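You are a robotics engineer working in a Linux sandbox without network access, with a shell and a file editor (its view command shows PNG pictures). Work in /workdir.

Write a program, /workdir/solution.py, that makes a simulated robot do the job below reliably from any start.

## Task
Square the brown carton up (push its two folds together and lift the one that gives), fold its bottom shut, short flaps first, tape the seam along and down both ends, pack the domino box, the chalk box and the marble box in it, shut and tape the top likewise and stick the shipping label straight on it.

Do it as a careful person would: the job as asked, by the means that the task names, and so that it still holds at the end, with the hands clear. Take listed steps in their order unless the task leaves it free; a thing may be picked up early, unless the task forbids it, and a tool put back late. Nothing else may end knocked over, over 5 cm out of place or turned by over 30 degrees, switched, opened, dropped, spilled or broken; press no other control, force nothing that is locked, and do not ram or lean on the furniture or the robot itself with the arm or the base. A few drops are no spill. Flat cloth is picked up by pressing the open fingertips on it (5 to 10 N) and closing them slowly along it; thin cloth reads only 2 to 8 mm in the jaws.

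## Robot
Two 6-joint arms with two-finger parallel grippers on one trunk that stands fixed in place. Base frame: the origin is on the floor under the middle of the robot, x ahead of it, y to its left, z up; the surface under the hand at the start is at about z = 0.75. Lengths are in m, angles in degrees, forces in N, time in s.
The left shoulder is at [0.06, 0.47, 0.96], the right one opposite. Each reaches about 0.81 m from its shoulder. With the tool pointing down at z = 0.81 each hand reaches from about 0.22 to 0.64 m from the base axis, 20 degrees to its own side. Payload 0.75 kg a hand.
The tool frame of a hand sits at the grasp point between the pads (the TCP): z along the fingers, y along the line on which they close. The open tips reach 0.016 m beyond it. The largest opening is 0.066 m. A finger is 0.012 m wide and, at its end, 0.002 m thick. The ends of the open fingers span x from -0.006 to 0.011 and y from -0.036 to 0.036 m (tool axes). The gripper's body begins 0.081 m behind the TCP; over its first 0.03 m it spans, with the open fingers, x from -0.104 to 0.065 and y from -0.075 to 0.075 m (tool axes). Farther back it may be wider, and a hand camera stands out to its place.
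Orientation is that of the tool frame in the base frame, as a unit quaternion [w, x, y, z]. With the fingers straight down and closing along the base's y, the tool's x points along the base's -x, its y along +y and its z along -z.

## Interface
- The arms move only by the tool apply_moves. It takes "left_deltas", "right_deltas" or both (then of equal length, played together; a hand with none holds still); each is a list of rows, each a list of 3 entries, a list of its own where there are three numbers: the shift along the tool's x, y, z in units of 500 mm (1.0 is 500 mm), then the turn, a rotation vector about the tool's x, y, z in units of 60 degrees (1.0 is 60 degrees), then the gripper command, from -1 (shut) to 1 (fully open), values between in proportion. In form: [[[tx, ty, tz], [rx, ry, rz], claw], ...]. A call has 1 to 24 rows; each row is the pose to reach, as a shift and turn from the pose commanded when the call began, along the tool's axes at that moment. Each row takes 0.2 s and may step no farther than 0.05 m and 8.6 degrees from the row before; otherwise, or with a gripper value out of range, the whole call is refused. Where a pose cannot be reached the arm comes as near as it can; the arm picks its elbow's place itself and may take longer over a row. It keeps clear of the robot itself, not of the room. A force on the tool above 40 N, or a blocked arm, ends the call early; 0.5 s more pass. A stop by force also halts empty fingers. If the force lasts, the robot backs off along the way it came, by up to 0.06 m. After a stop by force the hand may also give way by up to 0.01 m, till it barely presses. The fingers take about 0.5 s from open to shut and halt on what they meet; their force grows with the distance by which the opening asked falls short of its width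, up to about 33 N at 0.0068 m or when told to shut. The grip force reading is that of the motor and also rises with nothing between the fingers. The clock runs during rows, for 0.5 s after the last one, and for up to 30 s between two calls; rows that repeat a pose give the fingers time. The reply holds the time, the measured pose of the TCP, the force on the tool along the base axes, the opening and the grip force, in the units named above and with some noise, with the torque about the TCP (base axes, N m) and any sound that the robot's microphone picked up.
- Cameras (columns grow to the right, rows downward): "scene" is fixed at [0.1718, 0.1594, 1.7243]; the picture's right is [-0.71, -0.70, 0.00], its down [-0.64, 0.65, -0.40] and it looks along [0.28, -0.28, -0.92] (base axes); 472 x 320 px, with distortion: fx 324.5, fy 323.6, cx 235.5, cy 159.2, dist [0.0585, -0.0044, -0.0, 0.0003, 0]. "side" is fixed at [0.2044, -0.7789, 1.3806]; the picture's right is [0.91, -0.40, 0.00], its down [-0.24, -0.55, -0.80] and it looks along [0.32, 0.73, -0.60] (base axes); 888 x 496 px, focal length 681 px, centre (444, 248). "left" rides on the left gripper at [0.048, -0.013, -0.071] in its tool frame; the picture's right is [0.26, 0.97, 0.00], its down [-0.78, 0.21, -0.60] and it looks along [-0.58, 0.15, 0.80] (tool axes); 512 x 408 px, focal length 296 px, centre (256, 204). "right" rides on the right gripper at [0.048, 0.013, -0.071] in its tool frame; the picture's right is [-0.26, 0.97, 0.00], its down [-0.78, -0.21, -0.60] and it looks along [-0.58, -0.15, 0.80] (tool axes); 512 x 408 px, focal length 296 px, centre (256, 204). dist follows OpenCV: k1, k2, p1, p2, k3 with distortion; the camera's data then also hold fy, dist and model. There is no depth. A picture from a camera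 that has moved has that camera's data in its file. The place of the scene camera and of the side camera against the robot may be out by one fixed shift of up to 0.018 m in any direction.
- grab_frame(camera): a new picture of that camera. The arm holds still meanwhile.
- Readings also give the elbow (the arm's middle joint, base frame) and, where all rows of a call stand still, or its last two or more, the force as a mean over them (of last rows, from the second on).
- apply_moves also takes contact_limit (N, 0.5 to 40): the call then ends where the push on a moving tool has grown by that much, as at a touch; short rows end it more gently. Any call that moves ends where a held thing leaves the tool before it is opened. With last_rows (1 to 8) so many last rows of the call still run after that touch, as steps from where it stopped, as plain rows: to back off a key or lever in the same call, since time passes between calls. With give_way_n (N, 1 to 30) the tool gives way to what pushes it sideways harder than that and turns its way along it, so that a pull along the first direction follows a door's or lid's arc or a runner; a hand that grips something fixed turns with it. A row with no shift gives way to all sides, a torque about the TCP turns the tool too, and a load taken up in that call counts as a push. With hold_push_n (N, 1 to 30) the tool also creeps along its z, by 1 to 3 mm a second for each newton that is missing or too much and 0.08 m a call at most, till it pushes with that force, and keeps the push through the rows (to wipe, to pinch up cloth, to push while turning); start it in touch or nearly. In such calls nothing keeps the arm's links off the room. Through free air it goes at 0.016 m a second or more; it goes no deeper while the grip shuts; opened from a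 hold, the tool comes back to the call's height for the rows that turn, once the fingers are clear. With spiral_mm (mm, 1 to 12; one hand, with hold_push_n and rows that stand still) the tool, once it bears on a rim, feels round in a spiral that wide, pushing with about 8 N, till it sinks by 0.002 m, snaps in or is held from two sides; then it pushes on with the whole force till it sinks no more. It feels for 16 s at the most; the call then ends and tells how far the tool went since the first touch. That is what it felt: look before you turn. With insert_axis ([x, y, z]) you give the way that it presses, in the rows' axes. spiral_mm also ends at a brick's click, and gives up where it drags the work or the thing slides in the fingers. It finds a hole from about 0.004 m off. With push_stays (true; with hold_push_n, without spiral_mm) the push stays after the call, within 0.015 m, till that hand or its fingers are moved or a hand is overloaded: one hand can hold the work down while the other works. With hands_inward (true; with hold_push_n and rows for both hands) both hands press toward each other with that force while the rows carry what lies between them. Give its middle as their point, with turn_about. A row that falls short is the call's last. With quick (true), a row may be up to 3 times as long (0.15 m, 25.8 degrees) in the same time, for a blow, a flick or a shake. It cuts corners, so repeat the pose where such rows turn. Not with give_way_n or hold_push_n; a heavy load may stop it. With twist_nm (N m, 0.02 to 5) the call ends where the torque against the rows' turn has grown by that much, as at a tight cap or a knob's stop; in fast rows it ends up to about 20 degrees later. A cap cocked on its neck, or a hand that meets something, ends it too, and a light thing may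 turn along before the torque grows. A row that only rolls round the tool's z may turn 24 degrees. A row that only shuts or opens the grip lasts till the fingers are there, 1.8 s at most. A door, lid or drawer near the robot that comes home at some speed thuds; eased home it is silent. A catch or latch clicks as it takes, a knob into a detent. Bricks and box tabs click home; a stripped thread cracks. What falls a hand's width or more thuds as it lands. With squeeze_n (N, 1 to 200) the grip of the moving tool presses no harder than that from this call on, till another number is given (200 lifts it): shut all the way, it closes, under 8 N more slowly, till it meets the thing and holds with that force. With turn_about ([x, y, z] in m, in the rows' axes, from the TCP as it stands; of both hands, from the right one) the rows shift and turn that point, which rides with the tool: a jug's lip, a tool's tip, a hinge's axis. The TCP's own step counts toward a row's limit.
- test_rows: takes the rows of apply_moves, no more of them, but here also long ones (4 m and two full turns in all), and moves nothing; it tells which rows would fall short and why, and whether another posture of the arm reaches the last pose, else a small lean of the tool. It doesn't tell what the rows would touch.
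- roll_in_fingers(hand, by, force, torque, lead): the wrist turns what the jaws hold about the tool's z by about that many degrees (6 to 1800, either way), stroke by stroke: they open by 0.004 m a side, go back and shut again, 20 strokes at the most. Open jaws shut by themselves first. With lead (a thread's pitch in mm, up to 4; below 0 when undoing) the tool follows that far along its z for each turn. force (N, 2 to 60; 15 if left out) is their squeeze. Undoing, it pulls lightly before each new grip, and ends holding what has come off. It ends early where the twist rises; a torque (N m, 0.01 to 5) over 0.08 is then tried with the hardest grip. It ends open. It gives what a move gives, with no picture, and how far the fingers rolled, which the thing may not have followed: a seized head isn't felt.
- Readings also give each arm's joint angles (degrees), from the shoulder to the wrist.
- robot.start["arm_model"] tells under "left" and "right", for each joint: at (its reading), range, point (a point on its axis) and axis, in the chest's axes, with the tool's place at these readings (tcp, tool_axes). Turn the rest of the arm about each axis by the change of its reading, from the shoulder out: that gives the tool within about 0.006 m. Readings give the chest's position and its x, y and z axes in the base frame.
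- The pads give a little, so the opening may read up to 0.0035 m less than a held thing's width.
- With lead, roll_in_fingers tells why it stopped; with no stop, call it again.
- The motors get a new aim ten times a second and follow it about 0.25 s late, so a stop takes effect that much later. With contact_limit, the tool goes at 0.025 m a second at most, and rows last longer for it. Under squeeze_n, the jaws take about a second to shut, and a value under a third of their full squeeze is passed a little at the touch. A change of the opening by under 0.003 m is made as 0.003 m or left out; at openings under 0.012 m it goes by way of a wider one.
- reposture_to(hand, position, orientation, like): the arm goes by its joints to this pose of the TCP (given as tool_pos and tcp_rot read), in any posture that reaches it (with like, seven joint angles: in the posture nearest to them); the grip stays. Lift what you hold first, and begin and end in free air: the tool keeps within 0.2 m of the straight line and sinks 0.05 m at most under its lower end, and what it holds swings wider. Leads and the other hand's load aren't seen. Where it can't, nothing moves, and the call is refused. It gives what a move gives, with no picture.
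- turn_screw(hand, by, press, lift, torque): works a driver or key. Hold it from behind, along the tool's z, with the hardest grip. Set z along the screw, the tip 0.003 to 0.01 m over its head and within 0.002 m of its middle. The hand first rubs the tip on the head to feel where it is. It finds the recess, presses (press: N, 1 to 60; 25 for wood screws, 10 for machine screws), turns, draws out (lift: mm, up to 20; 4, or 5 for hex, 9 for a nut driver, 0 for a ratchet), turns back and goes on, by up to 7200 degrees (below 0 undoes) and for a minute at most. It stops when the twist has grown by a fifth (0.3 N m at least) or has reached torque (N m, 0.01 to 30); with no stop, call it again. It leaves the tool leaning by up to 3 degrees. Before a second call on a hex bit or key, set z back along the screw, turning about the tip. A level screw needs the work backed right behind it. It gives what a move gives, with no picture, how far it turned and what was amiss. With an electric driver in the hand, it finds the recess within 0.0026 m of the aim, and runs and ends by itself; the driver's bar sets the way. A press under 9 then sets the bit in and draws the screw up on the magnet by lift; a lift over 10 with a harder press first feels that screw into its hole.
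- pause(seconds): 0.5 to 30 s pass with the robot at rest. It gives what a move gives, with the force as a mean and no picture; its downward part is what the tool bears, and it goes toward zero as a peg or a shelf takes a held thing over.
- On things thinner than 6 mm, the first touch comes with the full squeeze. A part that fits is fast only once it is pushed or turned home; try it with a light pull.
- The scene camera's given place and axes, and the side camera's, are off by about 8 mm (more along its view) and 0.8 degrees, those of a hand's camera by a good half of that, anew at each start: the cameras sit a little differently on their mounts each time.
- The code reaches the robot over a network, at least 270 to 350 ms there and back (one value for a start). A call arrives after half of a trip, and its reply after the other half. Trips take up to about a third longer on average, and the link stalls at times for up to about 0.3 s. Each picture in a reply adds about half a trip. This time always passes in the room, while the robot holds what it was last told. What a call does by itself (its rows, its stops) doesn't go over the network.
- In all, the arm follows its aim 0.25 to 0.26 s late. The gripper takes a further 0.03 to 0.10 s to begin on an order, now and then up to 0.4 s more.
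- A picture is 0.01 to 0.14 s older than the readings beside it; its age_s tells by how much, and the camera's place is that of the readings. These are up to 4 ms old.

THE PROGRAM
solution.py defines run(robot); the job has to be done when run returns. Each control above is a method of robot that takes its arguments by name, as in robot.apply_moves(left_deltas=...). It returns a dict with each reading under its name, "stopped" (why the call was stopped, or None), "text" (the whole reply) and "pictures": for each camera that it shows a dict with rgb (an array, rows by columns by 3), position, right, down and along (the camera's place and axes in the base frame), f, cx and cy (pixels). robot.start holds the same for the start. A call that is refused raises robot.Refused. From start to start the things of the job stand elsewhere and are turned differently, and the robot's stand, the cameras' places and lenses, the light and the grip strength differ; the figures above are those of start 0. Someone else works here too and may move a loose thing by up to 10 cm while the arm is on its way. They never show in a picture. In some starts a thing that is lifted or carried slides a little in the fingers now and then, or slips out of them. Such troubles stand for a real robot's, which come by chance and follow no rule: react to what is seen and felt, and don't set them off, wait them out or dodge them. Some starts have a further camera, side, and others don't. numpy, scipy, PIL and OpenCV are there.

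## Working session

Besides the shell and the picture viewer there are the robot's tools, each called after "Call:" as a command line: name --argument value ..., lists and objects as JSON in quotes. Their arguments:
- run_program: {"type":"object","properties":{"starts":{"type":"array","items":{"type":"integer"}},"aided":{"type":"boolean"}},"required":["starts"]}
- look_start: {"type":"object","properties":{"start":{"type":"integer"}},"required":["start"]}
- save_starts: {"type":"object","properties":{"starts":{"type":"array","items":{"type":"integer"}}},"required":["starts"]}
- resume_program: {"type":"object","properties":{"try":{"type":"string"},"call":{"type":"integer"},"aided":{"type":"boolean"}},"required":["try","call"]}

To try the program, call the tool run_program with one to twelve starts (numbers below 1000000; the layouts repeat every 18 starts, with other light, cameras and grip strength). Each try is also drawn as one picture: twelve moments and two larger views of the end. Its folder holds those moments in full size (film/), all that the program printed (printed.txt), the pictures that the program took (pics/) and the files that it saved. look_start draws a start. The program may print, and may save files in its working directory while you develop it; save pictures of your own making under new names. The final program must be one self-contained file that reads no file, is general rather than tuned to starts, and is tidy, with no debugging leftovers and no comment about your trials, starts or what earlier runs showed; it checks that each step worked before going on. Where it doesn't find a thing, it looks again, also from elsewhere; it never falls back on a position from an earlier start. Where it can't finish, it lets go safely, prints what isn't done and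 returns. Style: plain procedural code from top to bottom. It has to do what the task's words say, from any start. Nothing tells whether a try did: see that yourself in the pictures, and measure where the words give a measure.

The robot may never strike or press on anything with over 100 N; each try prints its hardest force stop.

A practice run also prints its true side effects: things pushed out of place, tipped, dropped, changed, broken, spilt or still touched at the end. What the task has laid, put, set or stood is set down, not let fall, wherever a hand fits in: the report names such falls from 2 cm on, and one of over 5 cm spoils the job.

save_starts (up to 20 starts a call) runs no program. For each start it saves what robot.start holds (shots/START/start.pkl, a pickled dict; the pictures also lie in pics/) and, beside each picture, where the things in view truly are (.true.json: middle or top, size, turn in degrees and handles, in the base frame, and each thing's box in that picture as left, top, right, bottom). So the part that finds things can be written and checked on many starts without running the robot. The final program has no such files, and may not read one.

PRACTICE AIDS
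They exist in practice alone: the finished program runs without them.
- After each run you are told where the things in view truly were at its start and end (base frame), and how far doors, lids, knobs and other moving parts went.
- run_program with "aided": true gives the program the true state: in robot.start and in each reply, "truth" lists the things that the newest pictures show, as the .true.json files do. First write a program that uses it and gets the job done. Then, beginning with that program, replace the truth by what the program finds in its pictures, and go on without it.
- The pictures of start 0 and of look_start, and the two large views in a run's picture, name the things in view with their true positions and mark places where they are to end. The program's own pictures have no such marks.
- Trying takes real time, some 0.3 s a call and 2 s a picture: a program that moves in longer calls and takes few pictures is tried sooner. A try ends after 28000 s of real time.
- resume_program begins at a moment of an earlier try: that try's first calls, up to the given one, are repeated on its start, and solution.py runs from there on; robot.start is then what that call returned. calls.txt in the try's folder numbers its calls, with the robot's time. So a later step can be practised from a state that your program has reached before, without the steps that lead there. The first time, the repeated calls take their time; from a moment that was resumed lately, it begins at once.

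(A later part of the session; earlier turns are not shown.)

```bash
cd /workdir && cat src/a_base.py
```

```text
from itertools import groupby, product

import cv2
import numpy as np
from scipy.sparse.csgraph import dijkstra
from scipy.spatial.distance import cdist
from scipy.spatial.transform import Rotation

HANDS = ('left', 'right')
X, Y, Z = np.eye(3)
S = {}          # what is known: the robot, its last readings, its calibration, the things


class Failed(Exception):
    """A step of the job that could not be done."""


def check(condition, complaint):
    if not condition:
        raise Failed(complaint)


# ---------------------------------------------------------------- geometry

def sind(a):
    return np.sin(np.radians(a))


def cosd(a):
    return np.cos(np.radians(a))


def norm(v):
    return float(np.linalg.norm(v))


def unit(v):
    return np.asarray(v, float) / norm(v)


def ramp(x, a, b):
    """Goes from 0 at a to 1 at b."""
    return np.clip((x - a) / (b - a), 0, 1)


def wrap(a, period=360):
    return (a + period / 2) % period - period / 2


def heading(a):
    return np.array([cosd(a), sind(a), 0.0])


def yaw_of(v):
    return float(np.degrees(np.arctan2(v[1], v[0])))


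def turn(degrees):
    """Rotation matrix of a rotation vector in degrees."""
    return cv2.Rodrigues(np.radians(np.array(degrees, float)))[0]


def turn_of(R):
    return np.degrees(Rotation.from_matrix(R).as_rotvec())


def axes_zy(z, y):
    """Tool axes with the fingers along z, closing as near along y as can be."""
    z = unit(z)
    y = unit(y - z * np.dot(y, z))
    return np.column_stack([np.cross(y, z), y, z])


def axes_zx(z, x):
    z = unit(z)
    x = unit(x - z * np.dot(x, z))
    return np.column_stack([x, np.cross(z, x), z])


def placed(point, R, offset):
    """The tool pose that brings the tool's point `offset` to `point`."""
    return point - R @ np.asarray(offset, float), R


def shifted(target, by):
    """A pose with its grip, shifted and without any push."""
    return (target[0] + by, *target[1:3])


def backed(target, far, width=0.04):
    """A pose drawn back along the fingers, with these open."""
    return target[0] - target[1][:, 2] * far, target[1], claw(width)


# ---------------------------------------------------------------- the arms

LIMITS = np.array([[-175, 175], [-104, 70], [2, 178], [-175, 175], [-105, 126], [-175, 175]], float)
STIFFNESS = np.array([3.7, 3.7, 3.7, 0.9, 1.7, 0.18])      # N m for a degree
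UPPER, FORE, HAND, BEND = 0.30594, 0.3, 0.1997, 11.31
SIDE = {'left': -1, 'right': 1}
OTHER = {'left': 'right', 'right': 'left'}
TIP = 0.016


def about_z(a):
    c, s = cosd(a), sind(a)
    return np.array([[c, -s, 0], [s, c, 0], [0, 0, 1.0]])


def about_y(a):
    c, s = cosd(a), sind(a)
    return np.array([[c, 0, s], [0, 1.0, 0], [-s, 0, c]])


def shoulder(hand):
    return np.array([0.06, -SIDE[hand] * 0.47, 0.96])


def links(hand, q):
    """Elbow, wrist, TCP and tool axes at the joint angles q."""
    s = SIDE[hand]
    A = about_z(s * q[0])
    B = A @ about_y(q[1] + q[2])
    R = B @ about_z(s * q[3]) @ about_y(q[4]) @ about_z(s * q[5])
    elbow = shoulder(hand) + A @ about_y(q[1] + BEND)[:, 2] * UPPER
    wrist = elbow + B[:, 2] * FORE
    return elbow, wrist, wrist + R[:, 2] * HAND, R


def forward(hand, q):
    return links(hand, q)[2:]


def inverse(hand, p, R, near=None, margin=0.0):
    """Joint angles for a tool pose, in the posture nearest to `near`; None if there are none."""
    s = SIDE[hand]
    d = p - R[:, 2] * HAND - shoulder(hand)
    reach = norm(d)
    if not 0.1 < reach < UPPER + FORE - 0.002 - margin * 0.002:
        return None
    azimuth = yaw_of(d)
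    down = np.degrees(np.arccos(d[2] / reach))
    q2 = down - BEND - np.degrees(np.arccos((UPPER ** 2 + reach ** 2 - FORE ** 2) / (2 * UPPER * reach)))
    pitch = down + np.degrees(np.arccos((FORE ** 2 + reach ** 2 - UPPER ** 2) / (2 * FORE * reach)))
    W = (about_z(azimuth) @ about_y(pitch)).T @ R
    found = []
    for f in (1, -1):
        q = np.array([s * azimuth, q2, pitch - q2, s * yaw_of(f * W[:, 2]),
                      f * np.degrees(np.arccos(np.clip(W[2, 2], -1, 1))), s * yaw_of([-f * W[2, 0], f * W[2, 1]])])
        if (q >= LIMITS[:, 0] + margin).all() and (q <= LIMITS[:, 1] - margin).all():
            found.append(q)
    near = np.array([30, 0, 90, 0, 90, 0]) if near is None else near
    return min(found, key=lambda q: np.abs(q - near).sum()) if found else None


def read_pose(hand):
    w, x, y, z = S['read'][hand + '_tcp_rot']
    return np.array(S['read'][hand + '_tool_pos']), Rotation.from_quat([x, y, z, w]).as_matrix()


def read_joints(hand):
    coarse = np.delete(S['read'][hand + '_joint angles'], 2)
    fine = inverse(hand, *read_pose(hand), near=coarse)
    return coarse if fine is None or np.abs(fine - coarse).max() > 0.5 else fine


def joints(hand):
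    """The true joint angles: the readings plus their calibrated offsets."""
    return read_joints(hand) + S[hand]['offset']


def pose(hand):
    return forward(hand, joints(hand))


def aim(hand):
    """What the hand was last told: position, axes, grip and push."""
    return (*forward(hand, S[hand]['aim']), S[hand]['grip'], S[hand]['push'])


def gap(hand):
    return S['read'][hand + '_finger_gap']


def claw(width):
    return float(np.clip(2 * width / 0.066 - 1, -1, 1))


def call(name, **arguments):
    reply = getattr(S['robot'], name)(**arguments)
    if 'time' in reply:
        S['read'] = reply
        S['heard'] += ''.join(line for line in reply['text'].split('\n') if line.startswith('heard'))
    return reply


def trailing(hand, q, way):
    """How far the soft joints stay behind their command when they move in the senses `way`."""
    elbow, wrist, tcp, _ = links(hand, q)
    out = heading(SIDE[hand] * q[0])
    load = 9.81 * np.dot(0.85 * elbow + 0.99 * wrist + 0.36 * tcp - 2.2 * shoulder(hand), out)
    friction = np.array([0.17, 0.1 + 0.16 * load, 0.32, 0.23, 0.29, 0.23]) * S[hand]['friction']
    return friction * way + np.array([0, -0.06 - 0.17 * load, -0.5, 0.05, 0.12, 0])


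def yielding(hand, q, forces):
    """How far the soft joints give way where the hand exerts forces: a list of (force, its point in tool axes)."""
    elbow, wrist, tcp, R = links(hand, q)
    s = SIDE[hand]
    across, fore = about_z(s * q[0])[:, 1], unit(wrist - elbow)
    axes = np.array([s * Z, across, across, s * fore, turn(fore * s * q[3]) @ across, s * R[:, 2]])
    origins = np.array([shoulder(hand), shoulder(hand), elbow, wrist, wrist, wrist])
    return sum((axes * np.cross(tcp + R @ point - origins, force)).sum(1) for force, point in forces) / STIFFNESS


def reposture(hand, q, command):
    """Have the robot take an arm to the joint angles q, at which its tool reads as `command`."""
    call('reposture_to', hand=hand, position=command[0].tolist(), like=np.insert(q - S[hand]['offset'], 2, 0).tolist(),
         orientation=np.roll(Rotation.from_matrix(command[1]).as_quat(), 1).tolist())
    S[hand].update(command=command, aim=q, way=np.zeros(6), push=np.zeros(3))


def sync(hand):
    """Command the pose where the arm stands, so that the commanded pose is known exactly."""
    try:
        reposture(hand, joints(hand), read_pose(hand))
    except S['robot'].Refused:
        S[hand].update(command=read_pose(hand), aim=joints(hand), way=np.zeros(6), push=np.zeros(3))


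def rows_of(hand, commands):
    p0, R0 = S[hand]['command']
    return [[(R0.T @ (p - p0) / 0.5).tolist(), (turn_of(R0.T @ R) / 60).tolist(), float(g)] for p, R, g in commands]


def empty(hand):
    """Note that a hand holds nothing and pushes with its fingertips."""
    S[hand].update(point=np.array([0, 0, TIP]), weight=(np.zeros(3), np.zeros(3)), load=None)


def play(tracks, **options):
    """Run lists of (true joint angles, grip, push) for one or both arms. False if the robot stopped early."""
    commands = {hand: [] for hand in tracks}
    last = {hand: S[hand]['command'] for hand in tracks}
    for hand in tracks:
        S[hand]['aim'] = joints(hand)
    for k in range(max(len(track) for track in tracks.values())):
        goal, parts = {}, 1
        for hand, track in tracks.items():
            q, grip, push = track[min(k, len(track) - 1)]
            arm = S[hand]
            arm['way'] = np.clip(arm['way'] + (q - arm['aim']) / 0.25, -1, 1)
            arm.update(aim=q, grip=grip, push=push)
            given = yielding(hand, q, [(push, arm['point']), arm['weight']])
            p, R = forward(hand, q - arm['offset'] + trailing(hand, q, arm['way']) + given)
            goal[hand] = p, turn_of(last[hand][1].T @ R)
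            parts = max(parts, int(norm(p - last[hand][0]) / 0.049) + 1, int(norm(goal[hand][1]) / 8.4) + 1)
        for hand, (p, spin) in goal.items():
            p0, R0 = last[hand]
            commands[hand] += [(p0 + (p - p0) * i / parts, R0 @ turn(spin * i / parts), S[hand]['grip'])
                               for i in range(1, parts + 1)]
            last[hand] = commands[hand][-1][:2]
    for k in range(0, len(commands[hand]), 24):
        reply = call('apply_moves', **{h + '_deltas': rows_of(h, c[k:k + 24]) for h, c in commands.items()}, **options)
        for hand in tracks:
            S[hand]['command'] = commands[hand][k:k + 24][-1][:2]
        if reply['stopped'] or 'out of reach' in reply['text']:
            pressing = {h: [(S[h]['aim'], S[h]['grip'], S[h]['push'])] for h in HANDS if h not in tracks and S[h]['push'].any()}
            for hand in HANDS:
                sync(hand)
            if pressing:
                play(pressing)
            return False
    return True


def track_of(hand, poses):
    """Joint angles, grip and push along a list of (position, axes[, grip[, push]])."""
    q, grip, track = S[hand]['aim'], S[hand]['grip'], []
    for target in poses:
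        q, before = inverse(hand, target[0], target[1], near=q), q
        if q is None or (track and np.abs(q - before).max() > 60):
            raise Failed(f'the {hand} hand cannot reach {np.round(target[0], 3)}')
        grip = target[2] if len(target) > 2 else grip
        track.append((q, grip, target[3] if len(target) > 3 else np.zeros(3)))
    return track


def follow(hold=0, left=None, right=None, **options):
    """Move along lists of poses, one for each row."""
    lists = {hand: poses for hand, poses in zip(HANDS, (left, right)) if poses}
    return play({hand: track_of(hand, poses + poses[-1:] * hold) for hand, poses in lists.items()}, **options)


def between(a, b, count):
    """Poses from a to b. The grip is b's from the first; a push grows or fades on the way."""
    spin = turn_of(a[1].T @ b[1])
    pushes = [end[3] if len(end) > 3 else np.zeros(3) for end in (a, b)]
    return [(a[0] + (b[0] - a[0]) * f, a[1] @ turn(spin * f), *b[2:3],
             *([pushes[0] + (pushes[1] - pushes[0]) * f] if len(b) > 2 else [])) for f in np.arange(1, count + 1) / count]


def rows_needed(a, b, step):
    return int(max(norm(b[0] - a[0]) / step, norm(turn_of(a[1].T @ b[1])) / min(7, step * 250))) + 1


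def move(left=None, right=None, step=0.035, **options):
    """Move one or both tools in a straight line to (position, axes[, grip])."""
    goals = {hand: goal for hand, goal in zip(HANDS, (left, right)) if goal is not None}
    count = max(rows_needed(aim(hand), goal, step) for hand, goal in goals.items())
    return follow(**{hand: between(aim(hand), goal, count) for hand, goal in goals.items()}, **options)


def shift(hand, by, push=None, **options):
    p, R, grip, _ = aim(hand)
    return move(**{hand: (p + by, R, grip, np.zeros(3) if push is None else push)}, **options)


def sweep(poses_at, a, b, step, **options):
    """Move along the poses that a function gives by hand, for values from a to b."""
    poses = [poses_at(value) for value in np.linspace(a, b, int(abs(b - a) / step + 0.99) + 1)[1:]]
    return follow(**{hand: [both[hand] for both in poses] for hand in poses[0]}, **options)


def move_exactly(step=0.004, **goals):
    """Move to poses in free air and make up for what the arms fall short. Gives that extra way by hand."""
    extra = {hand: np.zeros(3) for hand in goals}
    for _ in range(3):
        move(**{hand: shifted(goal, extra[hand]) for hand, goal in goals.items()}, step=step, hold=1)
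        misses = {hand: goal[0] - pose(hand)[0] for hand, goal in goals.items()}
        if max(map(norm, misses.values())) < 0.0012:
            break
        extra = {hand: np.clip(extra[hand] + 0.7 * misses[hand], -0.006, 0.006) for hand in goals}
    return extra


def set_grip(hand, grip, hold=2, **options):
    return play({hand: [(S[hand]['aim'], grip, S[hand]['push'])] * (1 + hold)}, **options)


def joint_track(hand, way, grip, step):
    """Rows that lead by the joints through a list of joint angles."""
    track, grip = [], S[hand]['grip'] if grip is None else grip
    for a, b in zip([S[hand]['aim'], *way], way):
        poses = [forward(hand, q) for q in np.linspace(a, b, 11)]
        count = 10 * max(max(norm(m[0] - n[0]) / step, norm(turn_of(m[1].T @ n[1])) / (190 * step))
                         for m, n in zip(poses, poses[1:]))
        count = int(max(count, np.abs(b - a).max() / 12)) + 1
        track += [(q, grip, np.zeros(3)) for q in np.linspace(a, b, count + 1)[1:]]
    return track


def swing_joints(hand, way, grip=None, step=0.04):
    """Move by the joints through a list of joint angles. Rows cannot turn the wrist over, so the robot does that."""
    for flipped, part in groupby(way, lambda q: q[4] < 0):
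        part = list(part)
        if flipped != (S[hand]['aim'][4] < 0):
            try:
                reposture(hand, part[0], forward(hand, part[0] - S[hand]['offset']))
            except S['robot'].Refused:
                return False
        if not play({hand: joint_track(hand, part, grip, step)}):
            return False
    return True


def carry(hand, poses):
    """Move along poses with something in the hand, going on after a stop. False if it has been lost."""
    for _ in range(3):
        if follow(**{hand: poses}, hold=1) or gap(hand) < 0.001:
            break
        poses = poses[int(np.argmin([rows_needed(aim(hand), target, 0.004) for target in poses])):]
    return gap(hand) >= 0.001
```

```bash
cd /workdir && cat src/b_calib.py src/c_room.py
```

```text
# ---------------------------------------------------------------- cameras and their calibration

SURVEY = {
    'left': [[67, 0, 110, -21, 75, 52], [67, -5, 112, -21, 53, 111], [38, 30, 58, 7, 93, 89],
             [0, 19, 117, 78, 80, 24], [33, 6, 128, 97, 45, 23], [-9, 8, 131, 79, 69, -12],
             [38, 29, 65, 18, 89, -50], [18, 15, 82, 14, 88, -94], [72, 0, 109, -34, 90, -26]],
    'right': [[39, 21, 68, 5, 102, 79], [56, 8, 102, -24, 70, 96], [53, -16, 121, 26, 43, 61],
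              [72, 6, 117, -42, 93, 9], [71, 8, 119, -56, 70, -5], [24, 19, 83, 14, 80, -82],
              [37, 34, 45, 3, 115, -58], [-2, 26, 107, 72, 85, -4], [-19, -6, 133, 56, 65, 3]]}


def begin(robot):
    S.update(robot=robot, read=robot.start, table=0.75, things={}, heard='')
    for hand in HANDS:
        p, R = read_pose(hand)
        shot = robot.start['pictures'][hand]
        Rc = Rotation.from_matrix(np.column_stack([shot['right'], shot['down'], shot['along']])).as_matrix()
        S[hand] = dict(offset=np.zeros(6), friction=np.ones(6), grip=1.0,
                       mount=(R.T @ (shot['position'] - p), R.T @ Rc))
    for hand in HANDS:
        empty(hand)
        sync(hand)


def camera_pose(hand, q, mount):
    p, R = forward(hand, q)
    return p + R @ mount[0], R @ mount[1]


def picture(hand):
    """A picture from a hand, with its camera's calibrated place."""
    shot = call('grab_frame', camera=hand)['pictures'][hand]
    return situated(dict(rgb=np.asarray(shot['rgb'], np.uint8), f=shot['f'], c=np.array([shot['cx'], shot['cy']]) - 0.5,
                         hand=hand, q=read_joints(hand), other=read_joints(OTHER[hand]), gap=gap(hand)))


def situated(shot):
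    """Add to a picture where its camera was and which parts of the robot stand in its view."""
    hand, other = shot['hand'], OTHER[shot['hand']]
    q = shot['q'] + S[hand]['offset']
    shot['p'], shot['R'] = camera_pose(hand, q, S[hand]['mount'])
    shot['tool'] = p, R = forward(hand, q)
    finger = np.vstack([FINGER, FINGER_ROOT]) + [0, shot['gap'] / 2, 0]
    elbow, wrist, p2, R2 = links(other, shot['other'] + S[other]['offset'])
    ball = 0.05 * np.vstack([np.eye(3), -np.eye(3)])
    points = p2 + gripper_points(0.05) @ R2.T
    shot['masks'] = [p + finger @ R.T, p + finger * [1, -1, 1] @ R.T, points[:2 * len(FINGER)], points[2 * len(FINGER):],
                     np.vstack([wrist + ball, elbow + ball])]
    shot['masks'] += [at + S[h]['load'] @ axes.T for h, at, axes in ((hand, p, R), (other, p2, R2)) if S[h]['load'] is not None]
    return shot


def project(shot, points):
    local = (np.asarray(points, float) - shot['p']) @ shot['R']
    return shot['c'] + shot['f'] * local[..., :2] / np.maximum(local[..., 2:], 1e-3)


def rays(shot, pixels):
    flat = (np.asarray(pixels, float) - shot['c']) / shot['f']
    return np.concatenate([flat, np.ones(flat.shape[:-1] + (1,))], -1) @ shot['R'].T


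def on_level(shot, pixels, z):
    d = rays(shot, pixels)
    return shot['p'] + d * ((z - shot['p'][2]) / np.minimum(d[..., 2], -1e-3))[..., None]


def feature_tracks(shots):
    """Spots of texture seen in three or more pictures: picture index, spot index, pixel, first guess of the spots."""
    sift = cv2.SIFT_create(2500, contrastThreshold=0.01)
    found = []
    for shot in shots:
        keys, words = sift.detectAndCompute(cv2.cvtColor(shot['rgb'], cv2.COLOR_RGB2GRAY), None)
        pixels = np.array([key.pt for key in keys]) - 0.25
        spots = on_level(shot, pixels, 0.76)
        keep = (spots[:, 0] > 0.15) & (spots[:, 0] < 1.0) & (np.abs(spots[:, 1]) < 0.7)
        found.append((pixels[keep], words[keep], spots[keep]))
    group = {}
    for i, (pa, wa, sa) in enumerate(found):
        for j, (pb, wb, sb) in enumerate(found[:i]):
            pairs = np.array([(m[0].queryIdx, m[0].trainIdx) for m in cv2.BFMatcher().knnMatch(wa, wb, k=2)
                              if len(m) == 2 and m[0].distance < 0.78 * m[1].distance], int).reshape(-1, 2)
            a, b = pairs.T
            pairs = pairs[(np.linalg.norm(sa[a] - sb[b], axis=1) < 0.13) & (np.linalg.norm(pa[a] - pb[b], axis=1) > 4)]
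            if len(pairs) < 12:
                continue
            _, good = cv2.findEssentialMat((pa[pairs[:, 0]] - shots[i]['c']) / shots[i]['f'],
                                           (pb[pairs[:, 1]] - shots[j]['c']) / shots[j]['f'],
                                           np.eye(3), cv2.RANSAC, 0.999, 1 / shots[i]['f'])
            if good is not None and (good > 0).sum() >= 12:
                for a, b in pairs[good.ravel() > 0]:
                    joined = group.get((i, a), {(i, a)}) | group.get((j, b), {(j, b)})
                    group.update({member: joined for member in joined})
    tracks = sorted({tuple(sorted(t)) for t in group.values() if len(t) >= 3 and len({i for i, _ in t}) == len(t)})
    if len(tracks) < 60:
        raise Failed('too little texture on the table to calibrate the arms')
    return (np.array([i for t in tracks for i, _ in t]), np.array([n for n, t in enumerate(tracks) for _ in t]),
            np.array([found[i][0][k] for t in tracks for i, k in t]),
            np.array([np.median([found[i][2][k] for i, k in t], axis=0) for t in tracks]))


def corrected(hand, x):
    """Joint offsets and camera mount of one hand out of the vector of both hands' corrections."""
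    x = x[:12] if hand == 'left' else x[12:]
    return x[:6], (S[hand]['mount'][0] + x[6:9] / 1000, S[hand]['mount'][1] @ turn(x[9:]))


def adjust(shots, tracks):
    """Bundle adjustment of the joint offsets, the camera mounts and the spots."""
    view, spot, pixels, first = tracks
    spread = np.array([2, 1, 1, 4, 2, 4, 5, 5, 5, 0.5, 0.5, 0.5] * 2)
    centre, focal = np.array([s['c'] for s in shots])[view], np.array([s['f'] for s in shots])[view, None]

    def misses(x, spots):
        fixes = {hand: corrected(hand, x) for hand in HANDS}
        places = [camera_pose(s['hand'], s['q'] + fixes[s['hand']][0], fixes[s['hand']][1]) for s in shots]
        local = np.einsum('nij,ni->nj', np.array([R for _, R in places])[view],
                          spots[spot] - np.array([p for p, _ in places])[view])
        return centre + focal * local[:, :2] / local[:, 2:] - pixels

    x, spots = np.zeros(24), first.copy()
    for k in range(24):
        r = misses(x, spots)
        weight = 2 / np.sqrt(1 + (r ** 2).sum(1) / max(0.7, 30 * 0.75 ** k) ** 2)[:, None, None]
        Jx = np.stack([(misses(x + d, spots) - r) / 1e-4 for d in np.eye(24) * 1e-4], -1) * weight
        Js = np.stack([(misses(x, spots + d) - r) / 1e-6 for d in np.eye(3) * 1e-6], -1) * weight
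        hold = 1 / (0.03 if k < 6 else 0.2) ** 2
        D, B, g = np.tile(np.eye(3) * hold, (len(spots), 1, 1)), np.zeros((len(spots), 3, 24)), (spots - first) * hold
        np.add.at(D, spot, np.einsum('nki,nkj->nij', Js, Js))
        np.add.at(B, spot, np.einsum('nki,nkj->nij', Js, Jx))
        np.add.at(g, spot, np.einsum('nki,nk->ni', Js, r * weight[..., 0]))
        D = np.linalg.inv(D)
        A = np.einsum('nki,nkj->ij', Jx, Jx) + np.diag(spread ** -2) - np.einsum('nki,nkj->ij', B, D @ B)
        step = -np.linalg.solve(A, np.einsum('nki,nk->i', Jx, r * weight[..., 0]) + x / spread ** 2
                                - np.einsum('nki,nk->i', D @ B, g))
        x = x + step
        spots = spots - np.einsum('nij,nj->ni', D, g + B @ step)
    if np.median(np.linalg.norm(misses(x, spots), axis=1)) > 1.2:
        raise Failed('the pictures do not agree, so the arms are not calibrated')
    return x


def calibrate():
    """Look at the table from many sides and work out the true joint angles and camera places."""
    shots, lags = [], {hand: [] for hand in HANDS}
    for k in range(len(SURVEY['left'])):
        play({hand: joint_track(hand, [np.array(SURVEY[hand][k], float)], 1.0, 0.04) for hand in HANDS})
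        call('pause', seconds=0.5)
        for hand in HANDS:
            arm = S[hand]
            lags[hand].append((trailing(hand, arm['aim'], arm['way']) - trailing(hand, arm['aim'], 0 * arm['way']),
                               arm['aim'] - joints(hand)))
            shots.append(picture(hand))
    x = adjust(shots, feature_tracks(shots))
    for hand in HANDS:
        arm = S[hand]
        given, short = np.moveaxis(np.array(lags[hand]), 1, 0)
        arm['friction'] = 1 + (given * short).sum(0) / ((given ** 2).sum(0) + 0.4)
        arm['offset'], arm['mount'] = corrected(hand, x)
        arm['aim'] = arm['aim'] + arm['offset']
    for shot in shots[-2:]:
        free = free_view(dict(situated(shot), masks=shot['masks'][:2]))
        S[shot['hand']]['view'] = dict(f=shot['f'], c=shot['c'], free=free)
    return [situated(shot) for shot in shots]


# ---------------------------------------------------------------- room to move

def block(centre, size, R=np.eye(3)):
    return np.array(centre, float), R, np.array(size, float) / 2


def outline(low, high, spacing=0.022):
    """Points along the edges of a box."""
    lines = [np.linspace(a, b, int(abs(b - a) / spacing) + 2) for a, b in zip(low, high)]
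    grid = np.stack(np.meshgrid(*lines, indexing='ij'), -1).reshape(-1, 3)
    return grid[((grid == np.array(low)) | (grid == np.array(high))).sum(1) >= 2]


TRUNK = [block([-0.07, 0, 0.80], [0.5, 1.4, 0.06]), block([0, 0, 1.3], [0.07, 0.07, 1.0])]
HOUSING = np.vstack([outline([-0.017, -0.075, -0.097], [0.017, 0.075, -0.078]),
                     outline([0.02, -0.03, -0.092], [0.068, 0.03, -0.068]),
                     outline([-0.104, -0.026, -0.14], [-0.035, 0.026, -0.09]),
                     outline([-0.035, -0.028, -0.24], [0.028, 0.028, -0.1], 0.035)])
FINGER = np.array([[x, y, z] for z, xs, ys in ((0.016, (-0.003, 0.008), (0.002,)), (-0.003, (-0.01, 0.013), (0, 0.01)),
                                               (-0.022, (-0.018, 0.019), (0, 0.018)), (-0.04, (-0.025, 0.025), (0.005, 0.025)),
                                               (-0.06, (-0.025, 0.025), (0.005, 0.03))) for x in xs for y in ys])
FINGER_ROOT = np.array([[-0.03, 0.0, -0.085], [-0.03, 0.05, -0.085], [0.02, 0.04, -0.05]])
PARKED = {'left': np.array([25.0, -25, 125, 0, 75, 20]), 'right': np.array([25.0, -25, 125, 0, 75, 20])}


def gripper_points(width):
    finger = FINGER + [0, width / 2, 0]
    return np.vstack([finger, finger * [1, -1, 1], HOUSING])


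def body(hand, q, grip=None):
    """Points on a hand, its forearm and what it holds, with a radius for each."""
    elbow, wrist, p, R = links(hand, q)
    points = gripper_points(gap(hand) if grip is None else (grip + 1) * 0.033)
    points = p + (points if S[hand]['load'] is None else np.vstack([points, S[hand]['load']])) @ R.T
    return np.vstack([points, np.linspace(wrist, elbow, 9)]), np.r_[np.zeros(len(points)), np.full(9, 0.045)]


def room(*without):
    """The blocks of everything known to stand around."""
    boxes = TRUNK + [block([0.7, 0, S['table'] - 0.05], [1.2, 2, 0.1])] * ('table' not in without)
    return boxes + [box for name in S['things'] if name not in without for box in shape_at(name)[1]]


def clearance(solid, boxes):
    """The smallest distance of a body from the blocks; below zero where it is in one."""
    centres, axes, halves = map(np.array, zip(*boxes))
    d = np.abs((solid[0] - centres[:, None]) @ axes) - halves[:, None]
    return float((np.linalg.norm(np.maximum(d, 0), axis=-1) + np.minimum(d.max(-1), 0) - solid[1]).min())


def apart(a, b):
    return float((cdist(a[0], b[0]) - a[1][:, None] - b[1]).min())


def joint_way(hand, poses, first):
    """Joint angles along the poses, beginning in the posture nearest to `first`; None where there is no such way."""
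    way, q = [], first
    for target in poses:
        q = inverse(hand, target[0], target[1], near=q, margin=4)
        if q is None or (way and np.abs(q - way[-1]).max() > 110):
            return None
        way.append(q)
    return np.array(way)


def ease(way):
    """Degrees that a way keeps from the joints' ends and from a straight wrist or elbow."""
    return float(min((way - LIMITS[:, 0]).min(), (LIMITS[:, 1] - way).min(), np.abs(way[:, 4]).min() - 12,
                     way[:, 2].min() - 25))


def postures(hand, poses):
    """The ways along the poses with the wrist bent either way."""
    ways = {bend: joint_way(hand, poses, np.array([0, 0, 0, 0, 900 * bend, 0])) for bend in (1, -1)}
    return [way for bend, way in ways.items() if way is not None and (bend * way[:, 4] > 12).all()]


def effort(a, b):
    """About the seconds that it takes from one set of joint angles to another."""
    return np.linalg.norm((a - b) * [1.4, 1.4, 1.2, 0.7, 0.9, 0.7], axis=-1) / 40


def rate(hand, poses, boxes, wanted=0.02):
    """The best posture for a list of poses: what speaks against it (infinite if it cannot be done), and its joint angles."""
    best = np.inf, None
    for way in postures(hand, poses):
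        free = min(clearance(body(hand, q, target[2] if len(target) > 2 else None), boxes) for q, target in zip(way, poses))
        cost = (4 * ramp(ease(way), 16, -8) ** 2 + 6 * max(0, 1 - free / wanted) ** 2 + 0.04 * effort(way[0], S[hand]['aim'])
                + 0.2 * (way[0, 4] * S[hand]['aim'][4] < 0))
        if free > 0 and cost < best[0]:
            best = cost, way
    return best


def choose(hand, options, poses_of, boxes, wanted=0.02):
    """Out of (cost, option) pairs the option whose poses suit the arm best, with its joint angles."""
    best = np.inf, None, None
    for price, option in sorted(options, key=lambda pair: pair[0]):
        if price < best[0]:
            cost, way = rate(hand, poses_of(option), boxes, wanted)
            best = min(best, (price + cost, option, way), key=lambda entry: entry[0])
    if best[2] is None:
        raise Failed(f'the {hand} arm has no room or no reach')
    return best[1:]


def route(hand, goal, grip):
    """Joint angles to pass on a free way to the goal; None if there is none. The wrist flips only by itself."""
    start, boxes, other = S[hand]['aim'], room(), body(OTHER[hand], joints(OTHER[hand]))

    def free(q):
        solid = body(hand, q, grip)
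        return min(clearance(solid, boxes), apart(solid, other) - 0.01)

    def passable(a, b):
        return all(free(q) > min(0.03, *(room_there + 0.05 * effort(q, end) for end, room_there in ends)) - 0.004
                   for q in np.linspace(a, b, int(effort(a, b) * 14) + 2))

    ends, nodes, flips = [(q, free(q)) for q in (start, goal)], [start, goal], []
    if start[4] * goal[4] > 0 and passable(start, goal):
        return [goal]
    for q in (start, goal):
        p, R = forward(hand, q)
        nodes += [inverse(hand, p + by * far, R, q, 6) for by in (Z, -R[:, 2], Z - R[:, 2]) for far in (0.05, 0.11)]
    nodes = nodes[:2] + [q for q in nodes[2:] if q is not None and abs(q[4]) > 16]
    random = np.random.default_rng(0)
    for k in range(500):
        q = start + (goal - start) * random.uniform() + random.normal([0, -15, 5, 0, 0, 0], 12 + k / 15)
        q = np.clip(q, LIMITS[:, 0] + 12, LIMITS[:, 1] - 12)
        q[4] = 18 if start[4] * goal[4] < 0 and k % 2 else q[4]
        if len(nodes) < 120 and abs(q[4]) >= 18 and q[2] > 35 and free(q) > 0.04:
            flips += [len(nodes)] if q[4] == 18 else []
            nodes += [q, q * [1, 1, 1, 1, -1, 1]] if q[4] == 18 else [q]
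    nodes = np.array(nodes)
    cost = np.where(nodes[:, None, 4] * nodes[:, 4] > 0, effort(nodes[:, None], nodes) + 0.3, 0)
    for k in flips:
        cost[k, k + 1] = cost[k + 1, k] = 1
    passed = set()
    for _ in range(600):
        before, path = dijkstra(cost, indices=0, return_predecessors=True)[1], [1]
        if before[1] < 0:
            return None
        while path[0]:
            path.insert(0, before[path[0]])
        for a, b in zip(path, path[1:]):
            if (a, b) not in passed and not passable(nodes[a], nodes[b]):
                cost[a, b] = cost[b, a] = 0
                break
            passed.add((a, b))
        else:
            return list(nodes[path[1:]])


def travel(hand, goal, grip=None):
    """Take an arm to the joint angles `goal`, clear of everything known. An idle other arm may have to give way."""
    other = OTHER[hand]
    for _ in range(3):
        way = route(hand, goal, grip)
        if way is None and not S[other]['push'].any() and S[other]['load'] is None:
            swing_joints(other, route(other, PARKED[other], None) or [])
            way = route(hand, goal, grip)
        check(way, f'the {hand} arm finds no free way')
        if swing_joints(hand, way, grip) and np.abs(joints(hand) - goal).max() < 12:
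            return
        sync(hand)
    raise Failed(f'the {hand} arm is held up on its way')


def park(hand):
    travel(hand, PARKED[hand])


def make_room(hand, way):
    """Park the other arm if it stands near the way of this one."""
    other = body(OTHER[hand], joints(OTHER[hand]))
    if min(apart(body(hand, q), other) for q in way) < 0.05:
        park(OTHER[hand])
```

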